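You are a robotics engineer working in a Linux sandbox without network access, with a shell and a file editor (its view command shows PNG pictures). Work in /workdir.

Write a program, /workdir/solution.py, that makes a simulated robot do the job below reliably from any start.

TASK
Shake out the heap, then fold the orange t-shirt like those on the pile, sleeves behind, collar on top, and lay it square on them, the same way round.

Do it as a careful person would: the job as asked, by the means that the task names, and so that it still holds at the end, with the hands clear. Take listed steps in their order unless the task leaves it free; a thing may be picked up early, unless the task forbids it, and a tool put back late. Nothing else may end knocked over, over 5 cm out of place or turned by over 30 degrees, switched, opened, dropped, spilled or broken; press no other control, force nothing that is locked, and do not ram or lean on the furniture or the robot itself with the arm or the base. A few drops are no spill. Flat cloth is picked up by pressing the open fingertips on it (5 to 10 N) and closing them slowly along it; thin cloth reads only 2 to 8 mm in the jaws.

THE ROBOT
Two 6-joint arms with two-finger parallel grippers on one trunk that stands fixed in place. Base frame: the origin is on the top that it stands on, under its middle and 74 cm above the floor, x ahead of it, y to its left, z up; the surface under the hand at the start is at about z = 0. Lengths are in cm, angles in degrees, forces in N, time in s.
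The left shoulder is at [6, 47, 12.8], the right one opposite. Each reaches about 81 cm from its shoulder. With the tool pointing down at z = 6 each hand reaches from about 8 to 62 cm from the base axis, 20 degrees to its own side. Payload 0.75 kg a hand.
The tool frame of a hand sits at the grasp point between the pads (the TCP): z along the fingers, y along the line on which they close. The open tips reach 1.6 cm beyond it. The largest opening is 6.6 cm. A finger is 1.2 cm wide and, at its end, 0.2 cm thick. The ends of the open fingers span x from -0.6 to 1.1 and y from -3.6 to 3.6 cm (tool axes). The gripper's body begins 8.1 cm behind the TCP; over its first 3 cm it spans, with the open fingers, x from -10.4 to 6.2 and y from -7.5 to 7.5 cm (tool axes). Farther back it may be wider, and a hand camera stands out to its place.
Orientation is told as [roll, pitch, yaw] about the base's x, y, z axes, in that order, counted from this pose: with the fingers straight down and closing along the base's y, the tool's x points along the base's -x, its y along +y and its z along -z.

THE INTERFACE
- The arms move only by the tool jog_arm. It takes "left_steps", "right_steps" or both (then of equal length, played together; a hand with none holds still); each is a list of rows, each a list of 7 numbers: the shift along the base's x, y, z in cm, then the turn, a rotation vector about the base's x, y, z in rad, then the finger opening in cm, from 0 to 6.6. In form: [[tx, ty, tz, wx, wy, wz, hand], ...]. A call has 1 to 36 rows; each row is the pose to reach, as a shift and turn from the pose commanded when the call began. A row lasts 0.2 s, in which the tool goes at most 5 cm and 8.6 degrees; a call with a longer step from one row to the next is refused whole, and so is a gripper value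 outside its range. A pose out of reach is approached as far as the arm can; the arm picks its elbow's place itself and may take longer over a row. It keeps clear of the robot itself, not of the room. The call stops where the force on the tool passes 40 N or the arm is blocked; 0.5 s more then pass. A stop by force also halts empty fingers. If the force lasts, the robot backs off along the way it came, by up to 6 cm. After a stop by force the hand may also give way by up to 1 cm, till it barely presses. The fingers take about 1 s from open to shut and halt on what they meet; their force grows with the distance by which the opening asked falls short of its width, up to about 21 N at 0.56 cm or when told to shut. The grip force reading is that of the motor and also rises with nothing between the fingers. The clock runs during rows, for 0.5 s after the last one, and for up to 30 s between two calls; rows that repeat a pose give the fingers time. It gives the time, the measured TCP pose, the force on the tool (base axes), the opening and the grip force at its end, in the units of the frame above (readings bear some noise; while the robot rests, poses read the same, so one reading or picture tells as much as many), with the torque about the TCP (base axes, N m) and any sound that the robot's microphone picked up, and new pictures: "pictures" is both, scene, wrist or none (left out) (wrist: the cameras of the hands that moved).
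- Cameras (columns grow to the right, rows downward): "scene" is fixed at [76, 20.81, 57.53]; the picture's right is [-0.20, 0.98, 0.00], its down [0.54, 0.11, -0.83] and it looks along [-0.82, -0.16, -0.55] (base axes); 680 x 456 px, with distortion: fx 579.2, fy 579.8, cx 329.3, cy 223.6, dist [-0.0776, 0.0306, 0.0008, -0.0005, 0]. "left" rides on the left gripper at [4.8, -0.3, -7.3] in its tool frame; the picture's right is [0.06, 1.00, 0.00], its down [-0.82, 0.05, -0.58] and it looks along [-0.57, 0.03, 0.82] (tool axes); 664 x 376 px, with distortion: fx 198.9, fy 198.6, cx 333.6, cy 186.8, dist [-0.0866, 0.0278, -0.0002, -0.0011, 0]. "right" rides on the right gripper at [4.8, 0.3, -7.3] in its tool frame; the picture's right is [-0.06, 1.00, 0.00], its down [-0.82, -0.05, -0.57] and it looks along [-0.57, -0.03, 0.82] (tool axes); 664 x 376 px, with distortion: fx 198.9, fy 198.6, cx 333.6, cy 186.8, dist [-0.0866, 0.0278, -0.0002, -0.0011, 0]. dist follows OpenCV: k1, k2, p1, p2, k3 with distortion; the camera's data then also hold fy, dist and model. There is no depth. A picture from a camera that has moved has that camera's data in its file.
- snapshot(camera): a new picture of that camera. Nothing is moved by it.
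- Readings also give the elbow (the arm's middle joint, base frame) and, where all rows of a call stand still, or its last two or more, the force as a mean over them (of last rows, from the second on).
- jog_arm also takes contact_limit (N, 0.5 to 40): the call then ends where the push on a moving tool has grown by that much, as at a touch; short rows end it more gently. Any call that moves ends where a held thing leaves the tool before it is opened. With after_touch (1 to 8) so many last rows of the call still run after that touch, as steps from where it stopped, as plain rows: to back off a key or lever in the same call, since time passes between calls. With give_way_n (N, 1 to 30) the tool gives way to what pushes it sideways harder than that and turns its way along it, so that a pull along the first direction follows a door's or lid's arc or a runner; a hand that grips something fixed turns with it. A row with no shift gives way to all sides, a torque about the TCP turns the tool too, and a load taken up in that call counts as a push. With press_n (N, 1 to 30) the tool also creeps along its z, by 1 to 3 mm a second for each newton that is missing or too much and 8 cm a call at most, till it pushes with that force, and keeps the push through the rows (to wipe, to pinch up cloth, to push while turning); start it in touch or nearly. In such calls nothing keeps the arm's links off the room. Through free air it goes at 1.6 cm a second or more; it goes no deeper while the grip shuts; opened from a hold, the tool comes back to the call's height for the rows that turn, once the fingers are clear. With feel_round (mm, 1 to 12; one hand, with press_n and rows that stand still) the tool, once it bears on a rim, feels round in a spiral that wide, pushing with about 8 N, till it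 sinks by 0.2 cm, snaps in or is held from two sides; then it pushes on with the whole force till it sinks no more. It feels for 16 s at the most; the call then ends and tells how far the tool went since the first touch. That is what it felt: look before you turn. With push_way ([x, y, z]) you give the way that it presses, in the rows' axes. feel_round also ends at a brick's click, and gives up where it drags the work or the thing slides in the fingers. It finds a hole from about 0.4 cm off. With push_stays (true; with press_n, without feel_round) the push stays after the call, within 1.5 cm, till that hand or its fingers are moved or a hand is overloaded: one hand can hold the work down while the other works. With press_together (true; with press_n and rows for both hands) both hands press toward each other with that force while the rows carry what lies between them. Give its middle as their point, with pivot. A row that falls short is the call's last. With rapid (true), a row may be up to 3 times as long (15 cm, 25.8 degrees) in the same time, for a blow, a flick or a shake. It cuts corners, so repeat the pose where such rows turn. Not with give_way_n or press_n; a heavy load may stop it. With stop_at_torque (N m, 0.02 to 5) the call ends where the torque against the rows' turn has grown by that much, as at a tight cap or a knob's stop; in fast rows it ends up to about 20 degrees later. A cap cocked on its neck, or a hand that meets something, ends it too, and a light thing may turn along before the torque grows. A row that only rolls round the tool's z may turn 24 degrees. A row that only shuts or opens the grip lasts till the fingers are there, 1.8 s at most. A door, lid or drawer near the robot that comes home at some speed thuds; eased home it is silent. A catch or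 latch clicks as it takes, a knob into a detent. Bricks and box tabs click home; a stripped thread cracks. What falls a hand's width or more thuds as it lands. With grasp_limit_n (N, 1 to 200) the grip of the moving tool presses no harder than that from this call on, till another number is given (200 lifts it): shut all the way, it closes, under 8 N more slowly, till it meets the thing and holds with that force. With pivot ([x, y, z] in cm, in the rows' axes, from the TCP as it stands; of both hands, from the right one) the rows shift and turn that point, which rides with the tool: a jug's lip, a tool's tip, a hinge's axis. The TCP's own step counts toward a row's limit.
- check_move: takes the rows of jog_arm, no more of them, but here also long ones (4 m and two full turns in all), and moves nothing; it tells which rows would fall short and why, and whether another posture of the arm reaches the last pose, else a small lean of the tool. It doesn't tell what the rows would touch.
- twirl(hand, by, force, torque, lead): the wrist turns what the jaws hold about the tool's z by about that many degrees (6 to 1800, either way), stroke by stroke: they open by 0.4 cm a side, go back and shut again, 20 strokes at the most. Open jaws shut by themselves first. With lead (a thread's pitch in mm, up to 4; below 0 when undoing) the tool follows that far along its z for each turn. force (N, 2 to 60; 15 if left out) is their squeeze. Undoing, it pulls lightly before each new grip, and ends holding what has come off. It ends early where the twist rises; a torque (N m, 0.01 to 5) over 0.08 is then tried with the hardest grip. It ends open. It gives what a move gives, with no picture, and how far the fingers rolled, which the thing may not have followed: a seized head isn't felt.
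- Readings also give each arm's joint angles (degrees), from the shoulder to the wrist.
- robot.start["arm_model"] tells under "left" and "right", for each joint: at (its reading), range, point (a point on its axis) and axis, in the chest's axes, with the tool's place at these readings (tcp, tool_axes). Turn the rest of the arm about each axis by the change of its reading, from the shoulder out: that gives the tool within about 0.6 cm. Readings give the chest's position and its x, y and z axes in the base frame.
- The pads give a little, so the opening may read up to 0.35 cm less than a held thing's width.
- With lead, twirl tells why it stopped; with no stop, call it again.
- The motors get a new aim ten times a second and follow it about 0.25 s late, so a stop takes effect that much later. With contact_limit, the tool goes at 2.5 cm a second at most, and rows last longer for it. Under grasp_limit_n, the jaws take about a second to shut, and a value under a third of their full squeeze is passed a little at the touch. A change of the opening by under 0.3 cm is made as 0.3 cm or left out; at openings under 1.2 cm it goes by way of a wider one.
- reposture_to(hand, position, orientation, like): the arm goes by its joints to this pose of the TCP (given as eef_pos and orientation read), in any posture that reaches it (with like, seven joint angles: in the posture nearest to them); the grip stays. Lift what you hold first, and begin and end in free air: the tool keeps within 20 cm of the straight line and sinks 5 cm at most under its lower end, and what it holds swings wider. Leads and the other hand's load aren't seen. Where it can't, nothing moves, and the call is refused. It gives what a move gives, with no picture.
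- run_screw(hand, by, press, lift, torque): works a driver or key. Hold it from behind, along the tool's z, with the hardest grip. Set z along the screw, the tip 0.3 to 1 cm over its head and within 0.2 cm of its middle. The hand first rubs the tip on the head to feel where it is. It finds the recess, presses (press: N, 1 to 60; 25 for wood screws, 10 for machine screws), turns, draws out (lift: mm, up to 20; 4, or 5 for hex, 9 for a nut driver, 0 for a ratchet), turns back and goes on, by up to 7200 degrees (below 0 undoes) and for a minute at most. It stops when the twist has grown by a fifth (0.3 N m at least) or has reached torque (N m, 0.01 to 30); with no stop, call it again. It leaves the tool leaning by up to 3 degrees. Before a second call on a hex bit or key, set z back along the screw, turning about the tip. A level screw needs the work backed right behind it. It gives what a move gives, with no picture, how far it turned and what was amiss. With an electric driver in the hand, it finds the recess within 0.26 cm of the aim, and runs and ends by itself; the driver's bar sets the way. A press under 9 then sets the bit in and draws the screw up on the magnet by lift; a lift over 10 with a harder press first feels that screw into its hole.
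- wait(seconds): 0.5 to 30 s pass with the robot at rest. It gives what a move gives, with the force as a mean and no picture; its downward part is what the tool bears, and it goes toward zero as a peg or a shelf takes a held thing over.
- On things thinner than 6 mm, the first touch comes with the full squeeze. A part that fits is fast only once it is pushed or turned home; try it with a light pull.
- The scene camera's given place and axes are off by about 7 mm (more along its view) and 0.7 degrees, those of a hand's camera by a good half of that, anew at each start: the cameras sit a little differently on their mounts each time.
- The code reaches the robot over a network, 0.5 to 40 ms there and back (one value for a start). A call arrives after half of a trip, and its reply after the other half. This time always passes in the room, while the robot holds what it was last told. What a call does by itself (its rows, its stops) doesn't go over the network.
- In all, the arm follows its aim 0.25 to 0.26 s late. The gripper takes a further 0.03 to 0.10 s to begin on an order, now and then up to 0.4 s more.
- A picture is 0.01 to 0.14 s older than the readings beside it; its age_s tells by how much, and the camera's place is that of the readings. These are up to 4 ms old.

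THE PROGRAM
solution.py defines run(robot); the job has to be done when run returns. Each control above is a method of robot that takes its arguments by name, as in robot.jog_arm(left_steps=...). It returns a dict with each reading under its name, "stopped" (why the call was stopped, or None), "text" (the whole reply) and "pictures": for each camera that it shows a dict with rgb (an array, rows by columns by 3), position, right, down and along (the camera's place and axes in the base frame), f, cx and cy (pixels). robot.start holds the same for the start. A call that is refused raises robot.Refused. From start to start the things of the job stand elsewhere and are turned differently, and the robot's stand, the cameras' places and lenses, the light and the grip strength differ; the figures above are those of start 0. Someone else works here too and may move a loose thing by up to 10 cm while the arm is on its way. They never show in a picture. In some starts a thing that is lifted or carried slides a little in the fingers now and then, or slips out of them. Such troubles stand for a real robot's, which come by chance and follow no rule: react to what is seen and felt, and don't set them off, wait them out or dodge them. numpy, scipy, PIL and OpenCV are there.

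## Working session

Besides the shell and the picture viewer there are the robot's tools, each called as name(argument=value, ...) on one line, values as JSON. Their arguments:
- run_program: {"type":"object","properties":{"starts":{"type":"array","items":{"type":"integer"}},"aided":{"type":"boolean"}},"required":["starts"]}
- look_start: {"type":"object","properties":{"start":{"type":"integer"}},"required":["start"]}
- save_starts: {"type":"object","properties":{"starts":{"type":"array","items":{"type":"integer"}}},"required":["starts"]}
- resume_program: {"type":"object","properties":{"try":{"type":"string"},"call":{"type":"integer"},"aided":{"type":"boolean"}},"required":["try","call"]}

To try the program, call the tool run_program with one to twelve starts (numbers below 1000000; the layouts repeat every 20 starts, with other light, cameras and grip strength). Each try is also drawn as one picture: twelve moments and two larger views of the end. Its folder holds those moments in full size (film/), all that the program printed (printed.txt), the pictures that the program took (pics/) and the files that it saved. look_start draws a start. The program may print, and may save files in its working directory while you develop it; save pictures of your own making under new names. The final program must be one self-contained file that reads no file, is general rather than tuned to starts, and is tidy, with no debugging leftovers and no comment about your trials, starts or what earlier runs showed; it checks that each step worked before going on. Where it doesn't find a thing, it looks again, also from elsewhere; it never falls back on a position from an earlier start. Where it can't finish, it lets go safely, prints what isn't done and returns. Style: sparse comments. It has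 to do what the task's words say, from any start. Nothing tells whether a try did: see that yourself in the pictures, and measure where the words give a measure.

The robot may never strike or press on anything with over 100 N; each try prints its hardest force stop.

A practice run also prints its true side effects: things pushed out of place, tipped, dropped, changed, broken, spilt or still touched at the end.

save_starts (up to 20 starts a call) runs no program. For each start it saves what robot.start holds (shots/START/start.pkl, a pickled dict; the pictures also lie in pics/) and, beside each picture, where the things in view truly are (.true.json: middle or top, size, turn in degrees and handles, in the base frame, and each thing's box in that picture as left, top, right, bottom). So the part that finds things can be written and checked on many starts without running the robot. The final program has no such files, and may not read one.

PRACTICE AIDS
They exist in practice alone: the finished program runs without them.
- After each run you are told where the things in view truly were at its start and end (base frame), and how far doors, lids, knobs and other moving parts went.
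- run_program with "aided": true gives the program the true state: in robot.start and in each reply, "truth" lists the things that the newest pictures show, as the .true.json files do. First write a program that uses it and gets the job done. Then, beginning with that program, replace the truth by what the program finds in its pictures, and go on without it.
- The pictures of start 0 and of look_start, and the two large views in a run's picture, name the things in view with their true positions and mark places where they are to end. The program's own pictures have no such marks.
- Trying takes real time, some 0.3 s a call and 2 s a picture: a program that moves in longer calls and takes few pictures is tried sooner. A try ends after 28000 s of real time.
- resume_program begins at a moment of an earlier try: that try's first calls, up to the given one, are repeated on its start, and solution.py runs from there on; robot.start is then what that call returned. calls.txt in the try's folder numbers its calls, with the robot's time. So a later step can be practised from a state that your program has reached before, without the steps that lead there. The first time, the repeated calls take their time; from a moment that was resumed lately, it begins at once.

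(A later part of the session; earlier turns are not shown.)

```bash
cd /workdir && cat src/e_job.py
```

```text
# ---------------------------------------------------------------- looking and handling

STANCE_ANGLES = np.array([(yaw, lean) for yaw in range(-180, 180, 6) for lean in (-24, -12, 0, 8, 16, 24, 30, 36, 42)])
STANCES = np.array([tool(*angles) for angles in STANCE_ANGLES])
Touch = namedtuple('Touch', 'point rotation cost')
Sight = namedtuple('Sight', 'mask print')


class Workplace:
    """Where the mat, the pile and the shirt are."""

    def __init__(self, robot):
        self.arms = Arms(robot)
        self.mat = self.pile = self.home = None
        self.lane = self.skew = 0.0

    def look(self, spots):
        ways = {h: [Way(spot, tool(0), 6.6)] for h, spot in spots.items()}
        return [View(p) for p in self.arms.move(ways, pictures='wrist')['pictures'].values()]

    def look_over_mat(self):
        stops = [{'left': (25, self.lane + 14, 32), 'right': (18, self.lane - 14, 31)},
                 {'left': (41, self.lane + 14, 24), 'right': (46, self.lane - 14, 24)}]
        return [view for stop in stops[::1 if self.arms.position('left')[0] < 33 else -1] for view in self.look(stop)]

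    def find_places(self):
        scene = View(self.arms.robot.snapshot(camera='scene')['pictures']['scene'], doubt=0.5)
        views = self.look_over_mat() + self.look({'left': (36, 34, 34)}) + self.look({'left': (22, 34, 34)})
        self.mat = calibrate(views + [scene])
        above = self.find_pile()
        aside = self.look({'left': at(self.pile.pose[:2] - [7, 16], 30)})
        calibrate(aside, self.mat)
        self.pile = pile_in(above, print_height(above + aside, self.pile)) or self.pile

    def look_at(self, spot):
        views = self.look({'left': at(np.subtract(spot, [7, 0]), 37)})
        calibrate(views, self.mat)
        return views

    def find_pile(self):
        """Looks for the pile till it lies right under the camera; gives that view."""
        elsewhere = [(30, 34), (32, 18), (30, 46), (40, 32), (22, 28)]
        spot = self.pile.pose[:2] if self.pile else elsewhere.pop(0)
        for _ in range(9):
            views = self.look_at(spot)
            pile = pile_in(views, self.pile.height if self.pile else 4.0)
            if pile and norm(pile.pose[:2] - spot) < 4.5:
                self.pile = self.pile._replace(pose=pile.pose) if self.pile else pile
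                return views
            if not pile and not elsewhere:
                break
            spot = pile.pose[:2] if pile else elsewhere.pop(0)
        raise Trouble('the pile is not in view')

    def survey(self, z=0.6):
        views = self.look_over_mat()
        calibrate(views, self.mat)
        things, white = from_above(views, z, self.pile)
        beside_pile = filled(rectangle(self.pile.pose, self.pile.length + 4.5, self.pile.width + 5))
        if any(area(thing & beside_pile) > 8 for thing in things) or len(things) > 1:
            with suppress(Trouble):
                self.find_pile()
                things, white = from_above(views, z, self.pile)
        if not things:
            raise Lost('the shirt is not in view')
        return Sight(things[0], white & shrink(things[0], disc(1)))


class Hands(Workplace):
    """Ways to handle cloth."""

    def parked(self, hand):
        return [Way(at(self.arms.position(hand), max(self.arms.position(hand)[2], 16))),
                Way((28, self.lane + 36 * SIDE[hand], 28), tool(-20 * SIDE[hand]))]

    def stance(self, hand, xy, yaw, partner=None, period=360, strict=1.0):
        """The best way to set a hand's tips on the cloth at xy, facing about yaw; None if there is none."""
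        tips = at(xy, 0.3)
        partner = None if partner is None else at(partner, 0)
        good = can_take(hand, tips + UP, STANCES, 1, partner) & can_take(hand, tips + 7 * UP, STANCES, 0.3, partner)
        body = tips + (GRIPPER_BODY - [0, 0, 1.6]) @ STANCES.transpose(0, 2, 1)
        across = within(self.mat, body[..., :2])[..., 1]
        beside = ((across < -self.mat[4] / 2 - 0.5) & (body[..., 2] < 9.5)) | ((across > self.mat[4] / 2 - 1) & (body[..., 2] < 6.5))
        good &= ~beside.any(1)
        cost = strict * np.abs(wrap(STANCE_ANGLES[:, 0] - yaw, period)) + 0.6 * np.abs(STANCE_ANGLES[:, 1])
        cost += 0.1 * np.abs(wrap(STANCE_ANGLES[:, 0] - azimuth(hand, xy)))
        best = np.where(good, cost, np.inf).argmin()
        return Touch(np.array(xy, float), STANCES[best], cost[best]) if good[best] else None

    def facing(self, p, q, strict=1.0):
        """Touches for both hands at two points, facing each other; None if they can't be had."""
        options = []
        for left, right in ((p, q), (q, p)):
            if left[1] > right[1] - 3:
                pair = {'left': self.stance('left', left, heading(right - left), right, strict=strict),
                        'right': self.stance('right', right, heading(left - right), left, strict=strict)}
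                if all(pair.values()):
                    options.append(pair)
        return min(options, key=lambda pair: sum(t.cost for t in pair.values()), default=None)

    def set_down(self, touches, opening, height=0.6):
        if not touches or not all(touches.values()):
            raise Trouble('the shirt is out of reach')
        ways = {h: self.parked(h) for h in HANDS}
        for h, t in touches.items():
            above = at(t.point, height) - 1.6 * t.rotation[:, 2]
            ways[h] = [Way(at(self.arms.position(h), max(self.arms.position(h)[2], 12))),
                       Way(above + 10 * UP, t.rotation, opening), Way(above)]
        self.arms.move(ways)

    def pinch(self, touches, opening=4.5, height=0.6):
        for push in (5, 8):
            self.set_down(touches, opening, height)
            self.arms.move({h: [Way(rows=2), Way(opening=0, rows=5), Way()] for h in touches}, press_n=push, grasp_limit_n=6)
            self.arms.shift({h: 3 * UP for h in touches}, step=1.5)
            if all(map(self.holds, touches)):
                return
            self.arms.move({h: [Way(at(self.arms.position(h), height + 2)), Way(opening=opening)] for h in touches})
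        raise Trouble('the jaws catch no cloth')

    def holds(self, hand):
        return self.arms.opening[hand] < 1 and self.arms.width(hand) > 0.07

    def check_grip(self, hands):
        if not all(map(self.holds, hands)):
            raise Trouble('the shirt slipped out of the jaws')

    def let_go(self, wipes):
        """Opens the jaws, wipes the cloth off them the given way and rises."""
        ways = {}
        for h, wipe in wipes.items():
            p = self.arms.position(h)
            ways[h] = [Way(opening=3), Way(p + at(wipe, 0.6), rows=3), Way(p + at(wipe, 12))]
        self.arms.move(ways)

    def stroke(self, touches, runs, height=0.8):
        """Slides the open fingertips along the cloth with a light push."""
        self.set_down(touches, 3, height)
        self.arms.move({h: [Way(rows=3), Way(self.arms.position(h) + at(run, 0))] for h, run in runs.items()},
                       step=1.2, press_n=3)
        self.arms.shift({h: 10 * UP for h in touches})

    def carry_over(self, goals, rise):
        """Takes what the hands hold over an arc to these points and leaves it there."""
        ways, wipes = {}, {}
        for h, goal in goals.items():
            p = self.arms.position(h)
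            d, angles = goal - p, np.linspace(0, np.pi, 11)[1:]
            ways[h] = [Way(p + d * (1 - np.cos(t)) / 2 + UP * rise * norm(d) / 2 * np.sin(t)) for t in angles]
            wipes[h] = 2.5 * unit(heading(d))
        self.arms.move(ways)
        self.check_grip(goals)
        self.let_go(wipes)

    def shake(self, hands):
        ways = {h: [Way(self.arms.position(h) - depth * UP) for depth in (10, 10, 0, 0) * 2] for h in hands}
        self.arms.move(ways, step=14, rapid=True)
        self.check_grip(hands)

    def abreast(self, half, stops, line=None, **options):
        """Both hands, this far to either side of a line (else the lane), go through stops of (along, z, lean)."""
        line = np.array([0, self.lane, 0]) if line is None else line
        self.arms.move({h: [Way(at(place(line, [a, half * SIDE[h]]), z), tool(line[2] - 86 * SIDE[h], lean))
                            for a, z, lean in stops] for h in HANDS}, **options)

    def span(self):
        return norm(self.arms.position('left') - self.arms.position('right'))

    def stretch(self):
        """Draws the hands apart till the cloth between them is taut."""
        for turn in range(8):
            hand, before = HANDS[turn % 2], self.span()
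            self.arms.move({hand: [Way(rows=8)]}, press_n=2, push_way=[0, SIDE[hand], 0])
            if self.span() < before + 1.8 or self.span() > 44:
                break

    def shake_out(self, hand, touch, height=0.6):
        """Lifts the shirt by one point, shakes it and draws it out along the mat's diagonal."""
        self.pinch({hand: touch}, height=height)
        side = SIDE[hand]
        top, far = (34, self.lane + 14 * side, 52), (58, self.lane + 14 * side, 45)
        near = (17, side * max(side * self.lane - 12, -12), 3.5)
        self.arms.move({hand: [Way(self.arms.position(hand) + 20 * UP), Way(top, tool(azimuth(hand, top), 60))]})
        self.shake([hand])
        self.arms.move({hand: [Way(far), Way(rows=2), Way(near, tool(-100 * side, 28))]})
        self.let_go({hand: np.zeros(2)})
        return np.array([near[:2], near[:2]])

    def spread(self, touches, start, end, top):
        """Lifts the shirt by two points, shakes it taut and lays it down from x = start to x = end."""
        self.pinch(touches)
        half = self.span() / 2 - 0.3
        self.arms.shift({h: 9 * UP for h in HANDS})
        self.abreast(half, [(30, 46, 55)])
        self.check_grip(HANDS)
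        self.stretch()
        half = self.span() / 2 - 0.3
        self.abreast(half, [(30, 46, 55)])
        self.shake(HANDS)
        way = np.sign(end - start)
        start = min(start, 6 + np.sqrt(LONGEST ** 2 - (47 + abs(self.lane) - half) ** 2 - (44 - SHOULDER['left'][2]) ** 2))
        self.abreast(half, [(start, 44, 55)] * 3 + [(start, top, 50), (end - 5 * way, 4.5, 16), (end, 2.4, 16)])
        held = np.array([self.arms.position(h)[:2] for h in HANDS])
        self.let_go({h: np.array([2 * way, 0.8 * SIDE[h]]) for h in HANDS})
        return held

    def put_down(self):
        """Leaves whatever the hands hold on the mat, and raises them."""
        for _ in range(3):
            holding = [h for h in HANDS if self.holds(h)]
            with suppress(Trouble):
                if holding:
                    self.arms.move({h: [Way(at(self.arms.position(h), 34))] for h in HANDS})
                    self.abreast(np.clip(self.span() / 2, 7, 12), [(44, 30, 40), (24, 5, 28)],
                                 np.array([0, self.lane - 4 * SIDE[holding[0]] * (len(holding) == 1) - 2, 0]))
                self.arms.move({h: [Way(opening=4), Way(at(self.arms.position(h), 24))] for h in HANDS})
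                return
        for h in HANDS:
            self.arms.reposture(h, (30, self.lane + 20 * SIDE[h], 24))

    def push_pile(self, goal):
        """One push toward a pose, with the left hand's open fingers against a side of the pile."""
        pose = self.pile.pose
        self.home = pose if self.home is None else self.home
        d, turn = goal[:2] - pose[:2], wrap(goal[2] - pose[2])
        side = np.sign(d @ unit(pose[2] + 90))
        inward, pushes = pose[2] + 90 * side, np.ceil(norm(d) / 13)
        aside = np.clip(wrap(heading(d) - inward) - turn / 2, -25, 25)
        slant = np.clip(aside, -10, 10)
        run = np.clip(d @ unit(inward + turn / 2 + aside) / pushes, 1.5, 13)
        steer = np.clip(turn / 2 + 2 * (aside - slant) if pushes > 1 else turn + aside - slant, -1.6 * run, 1.6 * run)
        contact = np.array([-self.pile.width / 2 - 1, np.clip(-0.1 * slant - 2.2 * steer / run, -5, 5) - 0.7 * side])
        before, after = np.r_[pose[:2], inward], np.r_[pose[:2] + run * unit(inward + steer / 2 + slant), inward + steer]
        yaw, lean, start = pose[2] - 90 - self.skew, -9 * side, place(before, contact - [3.5, 0])
        with suppress(Trouble):
            self.arms.move({'right': self.parked('right'),
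                            'left': [Way(at(start, 16), tool(yaw, lean), 6.6), Way(at(start, 3))]})
            self.arms.move({'left': [Way(at(place(before, contact), 2.9)),
                                     Way(at(place(after, contact), 2.9), tool(yaw + steer, lean))]}, step=1.2)
            self.pile = self.pile._replace(pose=np.r_[after[:2], pose[2] + steer])
        back, meant = self.arms.position('left') - at(2.5 * unit(inward + steer), 0), self.pile.pose[2]
        self.arms.move({'left': [Way(back), Way(at(back, 18))]})
        self.find_pile()
        self.skew = np.clip(self.skew + 0.6 * wrap(self.pile.pose[2] - meant), -8, 8)

    def slide_pile(self, goal, retreat):
        """Pushes the pile to a pose; where it arrives askew, it takes a new run from the side of retreat."""
        for _ in range(10):
            along, across = within(goal, self.pile.pose[:2])
            if abs(across) > 1.8:
                self.push_pile(goal)
            elif abs(along) > 2.6 or abs(wrap(goal[2] - self.pile.pose[2])) > 13:
                self.push_pile(np.r_[place(goal, [0, 11 * retreat]), goal[2]])
            else:
                return
        raise Trouble('the pile could not be slid into place')

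    def make_room(self):
        """Chooses the lane on which the shirt is worked, and slides the pile off it if need be."""
        edge = lambda: rectangle(*self.pile[:3])[:, 1].min()
        lack = self.mat[1] - 3.5 + 23 - edge()
        if lack > 4:
            with suppress(Trouble):
                self.find_pile()
                self.slide_pile(self.pile.pose + [0, lack + 2, 0], 1)
        self.lane = np.clip(min(0, edge() - 24.5), self.mat[1] - 3.5, self.mat[1] + 3.5)
```

```bash
cd /workdir && cat src/f_steps.py src/g_fold.py
```

```text
# ---------------------------------------------------------------- opening the shirt out

def distance_to_segment(xy, ends):
    d = ends[1] - ends[0]
    share = np.clip((xy - ends[0]) @ d / (d @ d + 1e-9), 0, 1)
    return norm(xy - ends[0] - share[..., None] * d)


class Opener(Hands):
    """Takes the shirt up by ever better points till it lies flat, face down, along the lane."""

    def __init__(self, robot):
        super().__init__(robot)
        self.held = None
        self.steps = self.hem_lays = self.in_a_row = 0
        self.chance = np.random.default_rng(0)

    def free_tips(self, mask):
        room = np.array([self.pile.length, self.pile.width]) / 2 + 3.5
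        return [tip for tip in tips(mask) if (np.abs(within(self.pile.pose, tip.point)) > room).any()]

    def whim(self):
        """Varies the choice of holds more and more, so that no poor hold is taken for ever."""
        return self.chance.normal() * np.clip(self.steps - 3, 0, 8) / 8

    def take_tip(self, mask):
        """Shakes the shirt out by the sharpest tip that lies far from where it was last held."""
        far = lambda tip: 0 if self.held is None else distance_to_segment(tip.point, self.held)
        for tip in sorted(self.free_tips(mask), key=lambda tip: tip.angle - 5 * far(tip) + 20 * self.whim()):
            xy = tip.point + 1.8 * tip.inward
            options = [(self.stance(h, xy, heading(tip.inward), period=180, strict=0.3), h) for h in HANDS]
            options = [option for option in options if option[0]]
            if options:
                touch, hand = min(options, key=lambda option: option[0].cost + norm(xy - SHOULDER[option[1]][:2]))
                return self.shake_out(hand, touch)
        raise Lost('no tip of the shirt is within reach')

    def free_pair(self, mask):
        """The two ends of a shirt drawn out by one point; else two free tips with the shirt to one side."""
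        found, cloth = self.free_tips(mask), points(mask)[::20]
        free = np.array([distance_to_segment(tip.point, self.held) for tip in found])
        sharp = np.clip([(170 - tip.angle) / 80 for tip in found], 0, 1)
        drawn_out = norm(self.held[0] - self.held[1]) < 1
        pairs = []
        for i, j in combinations(range(len(found)), 2):
            a, b = found[i], found[j]
            length = norm(a.point - b.point)
            share = np.mean((cloth - a.point) @ unit(heading(b.point - a.point) + 90) > 0)
            if drawn_out and length > 39:
                pairs.append((sharp[i] + sharp[j] + length / 6, a, b))
            elif not drawn_out and 19 < length < 50:
                worth = (free[i] + free[j]) / free.max() + length / 40 - 4 * min(share, 1 - share)
                pairs.append((sharp[i] + sharp[j] + worth + 0.25 * self.whim(), a, b))
        for _, a, b in sorted(pairs, key=lambda pair: -pair[0])[:6]:
            touches = self.facing(a.point + 1.8 * a.inward, b.point + 1.8 * b.inward, strict=0.5)
            if touches:
                return touches

    def hem_pair(self, mask, pose, score):
        candidates = []
        if score > 0.48:
            candidates = [c for c in candidates if abs(wrap(c[2] - pose[2])) < 30]
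            rim = outline(mask)
            wanted = place(pose, [[-21.8, 14.8], [-21.8, -14.8]])
            ends = [rim[norm(rim - corner).argmin()] for corner in wanted]
            if norm(ends - wanted).max() < 4:
                candidates.insert(0 if norm(ends - wanted).max() < 2.5 else len(candidates), (*ends, pose[2]))
        for a, b, inward in candidates:
            if self.in_a_row < (2 if norm(a - b) > 26 else 1):
                along = 1.6 * unit(heading(b - a))
                touches = self.facing(a + along + 1.5 * unit(inward), b - along + 1.5 * unit(inward))
                if touches:
                    return touches

    def lay_face_down(self, sight, touches):
        left, right = touches['left'].point, touches['right'].point
        lies_beyond = (points(sight.mask).mean(0) - right) @ unit(heading(left - right) - 90) > 0
        if lies_beyond == (area(sight.print) < 6):
            return self.spread(touches, 62, 14, 43)
        return self.spread(touches, 10, 56.5, 43)

    def open_further(self, sight, pose, score):
        size = area(sight.mask)
        self.steps += 1
        touches = self.hem_pair(sight.mask, pose, score) if size > 880 else None
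        self.in_a_row = self.in_a_row + 1 if touches else 0
        if touches:
            self.hem_lays += 1
            return self.lay_face_down(sight, touches)
        if self.held is not None and (size > 620 or norm(self.held[0] - self.held[1]) < 1):
            touches = self.free_pair(sight.mask)
        return self.spread(touches, 62, 20, 38) if touches else self.take_tip(sight.mask)

    def smooth(self, pose):
        """Strokes the shoulders outward."""
        spots = place(pose, [[10, 12.5], [10, -12.5]])
        touches = self.facing(*spots)
        out = unit(heading(spots[0] - spots[1])) * np.sign(spots[0, 1] - spots[1, 1])
        self.stroke(touches, {h: 4 * SIDE[h] * out for h in HANDS})

    def open_out(self):
        smoothed = False
        while self.arms.reading['t'] < LAST_START:
            self.make_room()
            sight = self.survey()
            pose, score = match_pattern(sight.mask)
            missing, extra = flaws(sight.mask, pose)
            placed = abs(wrap(pose[2], 180)) < 20 and abs(pose[0] - 35) < 7 and abs(pose[1] - self.lane) < 6
            allowed = min(20 + 4 * self.hem_lays, 44) + (0 if smoothed else 30)
            if self.steps and placed and area(sight.print) < 6 and missing < allowed and extra < 15:
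                if smoothed:
                    return sight, pose
                self.smooth(pose)
                smoothed = True
            else:
                self.held, smoothed = self.open_further(sight, pose, score), False
        raise Trouble('the shirt could not be spread out flat')


# ---------------------------------------------------------------- folding and stacking

class Folder(Opener):
    """Folds the face-down shirt into a packet of the pile's size. Poses are headed toward the collar."""

    def fold_edge(self, mask, pose, side, along, crease, inset, onward=0.0):
        """Takes the shirt's edge at one place over a crease that lies this far from its middle line."""
        across = side * extent(mask, pose, 1, along)[(side + 1) // 2] - inset
        spot = place(pose, [along, side * across])
        hand = 'left' if side * unit(pose[2])[0] > 0 else 'right'
        self.pinch({hand: self.stance(hand, spot, pose[2], period=180)}, opening=4)
        self.carry_over({hand: at(place(pose, [along + onward, side * (2 * crease - across)]), 4)}, rise=0.8)

    def fold_sides(self, sight, pose):
        half = self.pile.width / 2
        q = within(pose, points(sight.mask))
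        for side in (1, -1):
            self.fold_edge(sight.mask, pose, side, -16, half - 0.3, 1.0)
        for side in (1, -1):
            sleeve = q[(side * q[:, 1] > 15.3) & (q[:, 0] > 0), 0]
            self.fold_edge(sight.mask, pose, side, sleeve.mean() - 1.5 if len(sleeve) > 150 else 8, half + 0.3, 1.5, 1.5)
        for _ in range(4):
            mask = self.survey(1.0).mask
            q = within(pose, points(mask))
            along, across = q[np.abs(q[:, 1]).argmax()]
            if abs(across) < half + 2.4:
                return mask
            near = q[q[:, 1] * np.sign(across) > abs(across) - 1]
            along = np.median(near[np.abs(near[:, 0] - along) < 8, 0])
            self.fold_edge(mask, pose, int(np.sign(across)), along, half - 0.2, 1.0)
        raise Trouble('the sides do not stay folded')

    def fold_in_half(self, mask, angle):
        strip = block_round(mask, angle, 0)
        if not (38 < strip.length < 47 and abs(strip.width - self.pile.width - 0.7) < 3.2):
            raise Trouble('the sides are not folded neatly')
        crease = strip.length / 2 - self.pile.length - 0.6
        edges = extent(mask, strip.pose, 1, 4 - strip.length / 2)
        across = edges.mean() + np.array([-1, 1]) * max(np.ptp(edges) / 2 - 2, 6.6)
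        spots = np.array([[extent(mask, strip.pose, 0, b)[0] + 1.8, b] for b in across])
        touches = self.facing(*place(strip.pose, spots))
        self.pinch(touches, opening=4)
        goals = {}
        for h, touch in touches.items():
            along, b = within(strip.pose, touch.point)
            goals[h] = at(place(strip.pose, [2 * crease - along, b - edges.mean()]), 4.5)
        self.carry_over(goals, rise=0.8)
        return self.find_packet(angle)

    def find_packet(self, angle):
        mask = self.survey(1.5).mask
        packet = block_round(mask, angle, 3.0)
        if max(abs(np.subtract(packet[1:3], self.pile[1:3]) - 0.6)) > 2.4 or fill_of(mask, packet) < 0.8:
            raise Trouble('the shirt is not folded neatly')
        return packet, mask

    def slide_packet(self, packet, goal):
        """Both hands press on the packet and move it toward a pose, by a quarter turn at most."""
        d = goal[:2] - packet.pose[:2]
        turn = np.clip(wrap(goal[2] - packet.pose[2]), -90, 90) if norm(d) < 9 else 0.0
        stops = []
        for share in np.linspace(0, 1, int(max(abs(turn) / 10, norm(d) / 1.5)) + 2):
            angle = turn * (share - 0.5)
            stops.append({h: Touch(packet.pose[:2] + d * share + SIDE[h] * (7 + share * abs(turn) / 150) * unit(90 + angle),
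                                   tool(0.7 * angle - 90 * SIDE[h], 28), 0) for h in HANDS})
        self.set_down(stops[0], 4, packet.height - 0.8)
        self.arms.move({h: [Way(rows=4)] + [Way(self.arms.position(h) + at(stop[h].point - stops[0][h].point, 0), stop[h].rotation)
                                            for stop in stops[1:]] for h in HANDS}, press_n=3)
        self.arms.shift({h: 10 * UP for h in HANDS})
        return self.find_packet(packet.pose[2] + turn)

    def ready_packet(self, packet, mask):
        """Brings the packet clear of the pile's way, with its crease at the far end."""
        goal = np.array([31, max(-9, self.mat[1] - 9.5), 180])
        for _ in range(7):
            d = packet.pose[:2] - goal[:2]
            if abs(d[0]) < 8 and -4 < d[1] < 2 and abs(wrap(packet.pose[2] - 180)) < 20:
                return packet, mask
            packet, mask = self.slide_packet(packet, goal)
        raise Trouble('the folded shirt could not be turned')

    def lay_on_pile(self, packet, mask, nudge):
        """Lifts the packet by the ends of its crease and lays it on the pile with the collar's leaf up."""
        across = np.array([-1, 1]) * max(packet.width / 2 - 2.5, 6.6)
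        spots = [[extent(mask, packet.pose, 0, b)[0] + 1.3, b] for b in across]
        self.pinch(self.facing(*place(packet.pose, spots)), opening=4, height=packet.height - 1)
        half, hang, top = self.span() / 2 + 0.3, packet.length - 1.3, self.pile.height + 0.5
        line = np.r_[place(packet.pose, np.mean(spots, 0)), wrap(packet.pose[2], 180)]
        way = np.sign(unit(packet.pose[2])[0])
        self.abreast(half, [(way, packet.height + 6, 30), (7 * way, packet.height + 16, 32), (10 * way, top + hang + 5, 35)],
                     line, step=3.5)
        self.check_grip(HANDS)
        line, end = np.r_[place(self.pile.pose, nudge), self.pile.pose[2]], 2.5 - packet.length / 2
        self.abreast(half, [(15, top + hang + 4, 40)] * 4, line, step=3)
        self.check_grip(HANDS)
        self.abreast(half, [(15, top + hang + 0.5, 40), (13, top + hang - 3.5, 40), (end + 14, top + 13, 35),
                            (end + 5, top + 6.5, 30), (end + 1, top + 3.2, 30), (end, top + 2.2, 30)], line, step=2.5)
        self.let_go({h: 2.5 * SIDE[h] * unit(line[2] + 90) for h in HANDS})

    def misfit(self):
        """How far the shirt lies off the pile, along and across, and how the stack looks; None if it is untidy."""
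        self.arms.move({h: self.parked(h)[:1 if h == 'left' else 2] for h in HANDS})
        views, height = self.look_at(self.pile.pose[:2]), self.pile.height + 2
        things, white = from_above(views, height)
        middle = filled(rectangle(self.pile.pose, self.pile.length - 3, self.pile.width - 3))
        stack, seen = max(things, key=lambda thing: area(thing & middle), default=None), pile_in(views, height)
        if seen and area(white & middle) > 22:
            q, half = within(self.pile.pose, outline(stack)), np.array(self.pile[1:3]) / 2
            over = np.maximum([q.max(0) - half, -q.min(0) - half], 0)
            mark = np.median(within(seen.pose, points(white & middle)), 0)
            if over.sum(0).max() < 6 and over.min(0).max() < 1.5 and abs(mark[1]) < 2.5 and abs(wrap(seen.pose[2] - self.pile.pose[2])) < 15:
                return over[0] - over[1], over.max(), seen

    def take_off_pile(self):
        spot = place(self.pile.pose, [-7, -3])
        self.held = self.shake_out('left', self.stance('left', spot, -90, period=180, strict=0.3), self.pile.height + 2.5)

    def stack(self, packet, mask):
        self.arms.move({'right': self.parked('right')})
        self.find_pile()
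        angle, nudge = np.clip(self.pile.pose[2], -15, -3), np.zeros(2)
        self.slide_pile(np.array([29.5 - 0.17 * angle, packet.pose[1] + 25, angle]), 1)
        for _ in range(3):
            self.lay_on_pile(packet, mask, nudge)
            found = self.misfit()
            if not found:
                break
            shift, overhang, seen = found
            if overhang < 2.1:
                return self.adopt(seen)
            packet = packet._replace(pose=np.r_[place(self.pile.pose, shift), seen.pose[2]], height=self.pile.height + 3.5)
            mask, nudge = filled(rectangle(*packet[:3])), nudge - 0.7 * shift
        raise Trouble('the shirt does not lie square on the pile')

    def adopt(self, stack):
        """From here on the pile is known by the look of the shirt on top of it."""
        if self.home is not None:
            self.home = np.r_[place(self.home, within(self.pile.pose, stack.pose[:2])), self.home[2]]
        self.pile = stack

    def fold(self):
        try:
            sight, pose = self.open_out()
        except Lost:
            self.take_off_pile()
            sight, pose = self.open_out()
        strip = self.fold_sides(sight, pose)
        self.stack(*self.ready_packet(*self.fold_in_half(strip, pose[2])))

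    def put_pile_back(self):
        if self.home is not None:
            self.find_pile()
            self.slide_pile(self.home, -1)
        self.arms.move({h: self.parked(h) for h in HANDS})

    def attempt(self, step, tries):
        """Tries a step till it works; gives what went wrong last if it never does."""
        for _ in range(tries):
            try:
                return step()
            except Trouble as trouble:
                problem = trouble
                self.put_down()
            if self.arms.reading['t'] > LAST_START and step == self.fold:
                break
        return problem

    def work(self):
        problem = self.attempt(self.find_places, 3) or self.attempt(self.fold, 20)
        if problem:
            print(f'Not done: the shirt is not folded and laid square on the pile ({problem}).')
        problem = self.attempt(self.put_pile_back, 3)
        if problem:
            print(f'Not done: the pile is not back in its place ({problem}).')


def run(robot):
    Folder(robot).work()
```

```bash
cd /workdir && cat src/y_dev.py src/z1.py src/z2.py src/z3.py tools/build.sh tools/data.py tools/fake.py tools/kin.py tools/last.sh tools/seq.py; cat dev/e2.py dev/e3.py | head -100; ls /tmp/*.py /tmp/*.pkl
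```

```text
# ================================================================ development only
import time, pickle, os
_log = open('log.txt', 'a')
def log(*a): print(*a, file=_log, flush=True)
np.set_printoptions(precision=1, suppress=True)

class Proxy:
    def __init__(s, robot):
        s.r, s.start, s.Refused, s.calls, s.t0, s.tr = robot, robot.start, robot.Refused, 0, time.time(), {}
        s.note(robot.start)
    def note(s, res):
        for t in res.get('truth') or []:
            s.tr[t['name'] + (str(round(t['centre'][2])) if 'folded' in t['name'] else '')] = t
    def jog_arm(s, **kw):
        import sys
        f = sys._getframe(2)
        while f.f_code.co_name in ('move', 'shift', 'abreast'): f = f.f_back
        s.calls += 1
        try: res = s.r.jog_arm(**kw)
        except s.Refused as e: log('REFUSED', f.f_code.co_name, e); raise
        s.note(res)
        hs = [h for h in HANDS if h + '_steps' in kw]
        log('#%d [%s] t=%.1f r=%.0f n=%d' % (s.calls, f.f_code.co_name, res['t'], time.time() - s.t0, len(kw[hs[0] + '_steps'])), ' | '.join('%s %s %s F%s w%s' % (h[0], np.array(res[h + '_eef_pos']), np.round(res[h + '_orientation']).astype(int), np.round(res[h + '_ft_force']).astype(int), res[h + '_gripper_width']) for h in hs))
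        for l in res['text'].split('\n'):
            if not l.startswith(('t:', 'left_', 'right_', 'chest', 'left joints allow', 'right joints allow', 'stops so far')): log('      >', l)
        return res
    def reposture_to(s, **kw):
        s.calls += 1; log('REPOSTURE', kw); return s.r.reposture_to(**kw)
    def snapshot(s, **kw):
        s.calls += 1; return s.r.snapshot(**kw)
    def snap(s, tag='', cam='scene'):
        res = s.r.snapshot(camera=cam); s.calls += 1; s.note(res)
        cv2.imwrite('s%03d_%s.png' % (s.calls, tag), res['pictures'][cam]['rgb'][..., ::-1])
    def shirt(s):
        return s.tr.get('orange t-shirt')

def mosaic(views, z, pile=None):
    total = np.zeros(GX.shape); acc = np.zeros(GX.shape + (3,))
    for v in views:
        im = cv2.remap(np.dstack([v.rgb, v.clear]).astype(np.float32), *v.project(np.dstack([GX, GY, np.full_like(GX, z)])), cv2.INTER_LINEAR)
        seen = im[..., 3] > .99
        if pile: seen &= ~hidden_by(v, pile, z)
        h = v.p[2] - z; steep = h * h / (h * h + (GX - v.p[0]) ** 2 + (GY - v.p[1]) ** 2)
        w = np.minimum(cv2.distanceTransform(seen.astype(np.uint8), cv2.DIST_L2, 3) / 10, 1) * steep ** 6 / h ** 2
        total += w; acc += im[..., :3] * w[..., None]
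    return np.clip(acc / np.maximum(total, 1e-15)[..., None], 0, 255).astype(np.uint8)[..., ::-1].copy()

_from_above = from_above
LAST = {}
def from_above(views, z, pile=None):
    LAST.update(views=views, z=z, pile=pile)
    return _from_above(views, z, pile)

class Dev(Folder):
    def __init__(s, robot):
        s.px = Proxy(robot); super().__init__(s.px); s.name = None
    def dump(s):
        if s.name: pickle.dump(s.data, open(s.name + '.pkl', 'wb'))
    def survey(s, z=0.6):
        sight = super().survey(z); t = s.px.shirt()
        s.name = 'o%03d' % s.px.calls
        cv2.imwrite(s.name + '.png', mosaic(LAST['views'], LAST['z'], LAST['pile']))
        pose, score = match_pattern(sight.mask) if z < .7 else (np.zeros(3), 0)
        s.data = dict(mask=sight.mask, print=sight.print, pose=pose, score=score, truth=t, mat=s.mat, pile=tuple(s.pile), lane=s.lane, marks=[])
        s.dump(); b = block_round(sight.mask, 0, 0)
        log('SURVEY', s.name, 'area %.0f print %.0f' % (area(sight.mask), area(sight.print)), *(('score %.2f' % score, pose, 'flaws %.0f %.0f' % flaws(sight.mask, pose)) if z < .7 else (b.pose, np.array(b[1:3]), 'fill %.2f' % fill_of(sight.mask, b))), t and (t['lies_open'], t['top_z']))
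        return sight
    def set_down(s, touches, *a, **k):
        if s.name and touches and all(touches.values()):
            s.data['marks'] += [(h, t.point, t.rotation[:2, 1]) for h, t in touches.items()]; s.dump()
        return super().set_down(touches, *a, **k)
    def find_pile(s):
        r = super().find_pile()
        t = max([t for t in s.px.tr.values() if 'folded' in t['name']], key=lambda t: t['centre'][2], default=None)
        log('PILE', s.pile.pose, np.array(s.pile[1:]), 'true', t and (t['centre'], t['yaw'] + 90))
        cv2.imwrite('q%03d.png' % s.px.calls, mosaic(LAST['views'], LAST['z']))
        return r
    def misfit(s):
        r = super().misfit(); cv2.imwrite('q%03d.png' % s.px.calls, mosaic(LAST['views'], LAST['z']))
        s.px.snap('laid'); log('LAID', r, s.px.shirt()); return r
    def put_down(s):
        import sys
        log('TROUBLE', repr(sys.exc_info()[1])); s.px.snap('trouble'); super().put_down()
    def open_further(s, *a):
        r = super().open_further(*a); log('STEP', s.steps, 'hem lays', s.hem_lays); return r
LAST_START = 620
def run(robot):
    job = Dev(robot)
    try: job.work()
    except Exception:
        import traceback; log('CRASH', traceback.format_exc()); print('CRASH')
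    job.px.snap('end'); log('END', job.px.shirt())
def run(robot):
    job = Dev(robot)
    job.mat = np.array([42.43, -7.62, 0.45, 48.24, 55.29]); job.pile = Block(np.array([34.4, 35, -18.8]), 22.2, 18.4, 3.6); job.lane = -4.17
    job.stack(*job.ready_packet(*job.find_packet(180)))
    job.arms.move({h: job.parked(h) for h in HANDS}); job.px.snap('end')
def run(robot):
    job = Dev(robot); job.find_places(); out = []
    y = job.mat[1]
    P = [(20,14,0,0,30),(45,14,0,0,24),(35,14,-90,0,22),(35,14,-90,30,22),(50,13,-70,30,20),(22,14,-60,10,20),(24,20,-130,20,22),(40,20,-150,0,22),(45,15,-30,30,20),(30,20,30,0,22),(32,14,-86,50,40),(30,14,0,0,32)]
    for x,dy,yaw,lean,z in P:
        try: r = job.arms.move({h: [Way((x, y+dy*SIDE[h], z), tool(yaw*SIDE[h], lean), 6.6)] for h in HANDS}, pictures='wrist')
        except Trouble as e: log(e); continue
        for h in HANDS: out.append((h, r['pictures'][h], r[h+'_joint angles'], job.arms.position(h), job.arms.rotation(h)))
    pickle.dump((job.mat, out, robot.start['arm_model']), open('cal.pkl', 'wb'))
#!/bin/bash
cd /workdir; cat src/[a-x]_*.py > solution.py; [ -n "$1" ] && cat src/y_dev.py src/$1.py >> solution.py; python3 -c "import ast;ast.parse(open('solution.py').read())"
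import sys,glob,pickle,os,re
sys.path[:0]=['/workdir/tools']
from mont import mont
for f in 'a_head b_arms c_eyes d_shape'.split(): exec(open(f'/workdir/src/{f}.py').read())
def surveys(pat):
    out=[]
    for d in sorted(sum([glob.glob('/workdir/runs/%s_*'%p) for p in pat.split()],[]),key=lambda s:(s.split('_start')[0],int(s.split('start')[1]))):
        held=None; prev=None; kind=None
        for l in open(d+'/log.txt'):
            m=re.match(r'#\d+ \[(\w+)\]',l)
            if m and m.group(1) in('spread','shake_out','put_down','stroke','carry_over'):
                P=[np.array(x.split(),float) for x in re.findall(r'[lr] \[([^\]]*)\] \[',l)]
                held=np.array(P)[:,:2]; kind=m.group(1)
            if l.startswith('SURVEY'):
                n=l.split()[1]; D=pickle.load(open(f'{d}/{n}.pkl','rb'))
                if D['score'] and D['truth']:
                    D.update(name=d.split('/')[-1].replace('_start','.')[1:]+' '+n[1:],file=f'{d}/{n}.png',held=held,kind=kind,prev=prev)
                    D['K']=np.array(D['truth']['own_corners']+[D['truth']['neck']])[:,:2]
                    if prev is not None: prev['next']=D
                    out.append(D); prev=D
                held=None; kind=None
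    return out
def label(D,p,r=6.5):
    d=norm(D['K']-p); d[4]-=2.5; i=d.argmin()
    return int(i) if d[i]<r else -1
def pair(D):
    a,b=[label(D,p) for p in D['held']]
    s=''.join(sorted('HHSSN?'[i] for i in (a,b)))
    if s=='HS': s='HSside' if a+b==3 else 'HSdiag'
    return s
def inside(D):
    o=outline(D['mask']); return np.array([norm(o-k).min() for k in D['K']])
def tile(D,extra=None,flip=False):
    im=cv2.imread(D['file']); c=lambda p: tuple(int(v) for v in np.round(to_cells(np.array(p[:2],float))))
    if extra: extra(im,c)
    for i,p in enumerate(D['K']): cv2.putText(im,'HHSSN'[i],tuple(np.array(c(p))+[-5,5]),0,.55,(0,0,0),2)
    y0=c([0,D['lane']])[0]; return im[35:320,y0-145:y0+145]
# kinematic stand-in: replays stored pictures, checks row limits
import sys,pickle,glob,os,time
os.makedirs('/tmp/fake',exist_ok=True); src=open('/workdir/solution.py').read(); os.chdir('/tmp/fake')
if os.path.exists('log.txt'): os.remove('log.txt')
exec(src)
class Fake:
    Refused=Exception
    def __init__(s,k=3):
        s.start=pickle.load(open(f'/workdir/shots/{k}/start.pkl','rb')); s.s=dict(s.start); s.s['pictures']={}
    def jog_arm(s,**kw):
        r=dict(s.s); k=3 if kw.get('rapid') else 1
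        for h in HANDS:
            rows=kw.get(h+'_steps')
            if rows is None: continue
            a=np.array(rows); assert 1<=len(a)<=36
            assert norm(np.diff(np.r_[np.zeros((1,3)),a[:,:3]],axis=0)).max()<=5*k
            Rs=Rotation.from_rotvec(np.r_[np.zeros((1,3)),a[:,3:6]]); assert np.degrees((Rs[1:]*Rs[:-1].inv()).magnitude()).max()<=8.6*k
            R0=Rotation.from_euler('xyz',r[h+'_orientation'],degrees=True)
            for i in range(len(a)):
                if not can_take(h,r[h+'_eef_pos']+a[i,:3],((Rs[i+1]*R0).as_matrix()@FINGERS_DOWN)[None],-0.7)[0]: log('   INFEASIBLE',h,i,r[h+'_eef_pos']+a[i,:3])
            r[h+'_eef_pos']=list(r[h+'_eef_pos']+a[-1,:3]); r[h+'_orientation']=list((Rs[-1]*R0).as_euler('xyz',degrees=True)); r[h+'_gripper_width']=max(.4,round(a[-1,6],1))
        r['t']+=len(a)*.2+.5; r['text']='t:'; s.s=r; return r
exec(open('/workdir/tools/fake.py').read())
import traceback
class K(Folder):
    def survey(s,z=.6):
        s.look_over_mat(); m=s.script.pop(0) if len(s.script)>1 else s.script[0]; return Sight(m,m&False)
    def misfit(s): return np.zeros(2),0,s.pile
    def find_pile(s): s.look({'left': at(s.pile.pose[:2]-[7,0],37)})
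    def slide_packet(s,packet,goal):
        d=goal[:2]-packet.pose[:2]; turn=np.clip(wrap(goal[2]-packet.pose[2]),-90,90) if norm(d)<9 else 0
        s.script=[filled(rectangle(np.r_[goal[:2],packet.pose[2]+turn],22.5,19))]; return super().slide_packet(packet,goal)
_nr=nearest_rotation; worst={}
def nearest_rotation(h,p,R,partner=None):
    f=sys._getframe(3)
    while f.f_code.co_name in ('move','shift','abreast'): f=f.f_back
    try: Q=_nr(h,p,R,partner)
    except Trouble: print('   NO WAY',f.f_code.co_name,h,p); return R
    worst[f.f_code.co_name]=max(worst.get(f.f_code.co_name,0),round(np.degrees(norm(turn_between(Q,R))))); return Q
for mat,pile in (((32,-7.5),(25.5,26.5,12)),((42,2.5),(32.6,45.7,11)),((42,-7.5),(31.8,26.6,22)),((42,-7.5),(35.4,35,-20)),((42,2.5),(31.5,34.9,22))):
  for ang in (0,180):
    j=K(Proxy(Fake())); j.mat=np.r_[mat,0,48,55]; j.pile=Block(np.array(pile,float),22.2,18.3,3.6); j.make_room(); worst.clear()
    pose=np.array([35.5,j.lane,ang]); flat=filled(place(pose,PATTERN))
    try:
        j.script=[flat]; sight=j.survey()
        j.shake_out('left',j.stance('left',(30,0),0)); j.shake_out('right',j.stance('right',(30,0),0))
        t=j.hem_pair(flat,pose,.7); j.lay_face_down(sight,t)
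        j.spread(j.facing(np.array([20,j.lane+21]),np.array([20,j.lane-21])),62,20,38); j.spread(j.facing(np.array([20,j.lane+9]),np.array([20,j.lane-9])),62,20,38)
        t0=j.arms.reading['t']
        j.smooth(pose)
        j.script=[filled(rectangle(pose,43.5,19)),filled(rectangle(np.r_[place(pose,[10.5,0]),ang],22.5,19))]
        j.stack(*j.ready_packet(*j.fold_in_half(j.fold_sides(sight,pose),ang))); j.lay_on_pile(Block(j.pile.pose,22,18,7),filled(rectangle(j.pile.pose,22,18)),np.zeros(2)); j.take_off_pile(); j.arms.move({"left":[Way(opening=0)]}); j.put_down(); j.put_pile_back()
        print(mat,pile,ang,'t',round(j.arms.reading['t']-t0),{k:v for k,v in worst.items() if v>4})
    except Exception: print(mat,pile,ang,traceback.format_exc()[-700:])
#!/bin/bash
cd /workdir; d=$(ls -dt runs/* | head -1); echo $d $(date +%T); [ -z "$Q" ] && grep -v 'snap\|look\]' $d/log.txt | uniq | cut -c1-${W:-200}; tail -1 $d/calls.txt
python3 - $d <<'P'
import sys,glob,cv2,os
sys.path[:0]=['tools']
from mont import mont
d=sys.argv[1]; fs=sorted(glob.glob(d+'/s[0-9]*.png')+glob.glob(d+'/[oq][0-9]*.png'),key=os.path.getmtime)
fs=sorted(fs,key=lambda f:int(os.path.basename(f)[1:4]))
ims=[]
for f in fs:
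    im=cv2.imread(f)
    ims.append(cv2.resize(im[30:340,20:480],None,fx=1.47,fy=1.47) if os.path.basename(f)[0] in 'oq' else im)
mont(ims,int(os.environ.get('C',3)),'v/a.png',float(os.environ.get('S',.7)),[os.path.basename(f)[:-4] for f in fs])
P
# usage: seq.py RUNGLOB [scale] ; env K=starts, A/B = first/last survey, COLS
import sys,glob,pickle,os
sys.path[:0]=['tools']
from mont import mont
for f in 'a_head b_arms c_eyes d_shape'.split(): exec(open(f'src/{f}.py').read())
E=os.environ.get; rows=[]
for d in sorted(glob.glob('runs/'+sys.argv[1]),key=lambda s:(s.split('_start')[0],int(s.split('start')[1]))):
    k=d.split('start')[1]
    if E('K') and k not in E('K').split(','): continue
    r=[]
    for f in sorted(glob.glob(d+'/o[0-9]*.pkl'))[int(E('A',0)):int(E('B',99))]:
        D=pickle.load(open(f,'rb')); im=cv2.imread(f[:-3]+'png')
        c=lambda p: tuple(int(v) for v in np.round(to_cells(np.array(p[:2],float))))
        if D['score']>.5: cv2.polylines(im,[np.round(to_cells(place(D['pose'],PATTERN))).astype(np.int32)],True,(0,255,0))
        if D.get('truth') and not E('NT'):
            for i,p in enumerate(D['truth']['own_corners']+[D['truth']['neck']]): cv2.putText(im,'HHSSN'[i],tuple(np.array(c(p))+[-4,4]),0,.45,(0,0,0),2)
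        for m in D['marks']:
            if m[0]=='line': cv2.arrowedLine(im,c(m[1]),c(m[2]),(0,255,255),1)
            else: cv2.line(im,c(m[1]-2.2*m[2]),c(m[1]+2.2*m[2]),(255,255,255) if m[0]=='left' else (255,255,0),2)
        y0=c([0,D['lane']])[0]
        r.append((im[25:335,y0-150:y0+150],f"{k} {os.path.basename(f)[1:4]} {D['score']:.2f} {area(D['mask']):.0f}"))
    rows.append(r)
n=max(len(r) for r in rows)
if E('COLS'): a=sum(rows,[]); n=int(E('COLS'))
else: a=sum([r+[(np.zeros((10,10,3),np.uint8),'')]*(n-len(r)) for r in rows],[])
mont([x[0] for x in a],n,'v/a.png',float(sys.argv[2]) if len(sys.argv)>2 else .7,[x[1] for x in a])
exec(open('/workdir/tools/data.py').read())
if not os.path.exists('/tmp/S.pkl'):
    S=surveys('029 034')
    for D in S: D['pose'],D['score']=match_pattern(D['mask']); D.pop('next',None); D['prev']=None
    pickle.dump(S,open('/tmp/S.pkl','wb'))
S=pickle.load(open('/tmp/S.pkl','rb'))
from collections import defaultdict,Counter
def cls(D,a,b):
    i,j=label(D,a,5),label(D,b,5); s=''.join(sorted('HHSSN?'[k] for k in (i,j)))
    if s=='HS': s='HSs' if i+j==3 else 'HSd'
    return s
def state(D): return pair(D) if D['kind']=='spread' else str(D['kind'])
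if __name__=='__main__':
  R=defaultdict(list)
  for D in S:
    for pose,a,b in hems(D['mask']):
        R[state(D)].append('%s:%.2f/%.0f/%.0f'%(cls(D,a.point,b.point),D['score'],abs(wrap(pose[2]-D['pose'][2])),norm(a.point-b.point)))
  n=Counter(map(state,S))
  for k in sorted(n): print(k,n[k],' '.join(sorted(R[k])))
exec(open('/tmp/e2.py').read().replace("__name__=='__main__'","0"))
def sleeves(mask,pose):
    T=[t for t in tips(mask) if t.angle<150]; out=[]
    for c in place(pose,[[9,22],[9,-22]]):
        t=min(T,key=lambda t:norm(t.point-c)+t.angle/25); out.append((t,norm(t.point-c)))
    return out
def far(mask,held):
    T=tips(mask); d=held[-1]-held[0]
    def dist(p):
        s=np.clip((p-held[0])@d/(d@d+1e-9),0,1); return norm(p-held[0]-s*d)
    f=max(T,key=lambda t:dist(t.point)-t.angle/12)
    ends=[min(T,key=lambda t:norm(t.point-h)+t.angle/25) for h in held]
    ends=sorted([e for e in ends if norm(e.point-f.point)>21],key=lambda e:norm(e.point-f.point))
    return (f,ends[0]) if ends else None
rows=[]; R=defaultdict(Counter)
for D in S:
    if list(hems(D['mask'])) or D['kind'] in (None,'put_down','stroke'): continue
    (a,da),(b,db)=sleeves(D['mask'],D['pose']); c=cls(D,a.point,b.point)
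    f=far(D['mask'],D['held']); fc=f and cls(D,f[0].point,f[1].point)
    rows.append((state(D),D['score'],area(D['mask']),min(da,db),max(da,db),norm(a.point-b.point),c,fc))
for smin,dmax,lmin,amin in ((.3,7,32,560),(.32,6,34,600),(.35,6,34,600),(.3,5,36,560),(.3,9,30,560)):
    R=defaultdict(Counter); T=Counter()
    for st,sc,ar,d0,d1,L,c,fc in rows:
        use=sc>smin and d1<dmax and L>lmin and ar>amin and st!='shake_out'
        R[st][('S>'+c) if use else 'f>'+str(fc)]+=1
        if use: T[c]+=1
    print(smin,dmax,lmin,amin,dict(T))
    if dmax==7:
        for k in sorted(R): print('   ',k,dict(R[k].most_common()))
/tmp/S.pkl
/tmp/c.py
/tmp/cost.py
/tmp/e1.py
/tmp/e2.py
/tmp/e3.py
/tmp/f.py
/tmp/feas.py
/tmp/g.py
/tmp/pr.py
/tmp/t.py
/tmp/t1.py
```

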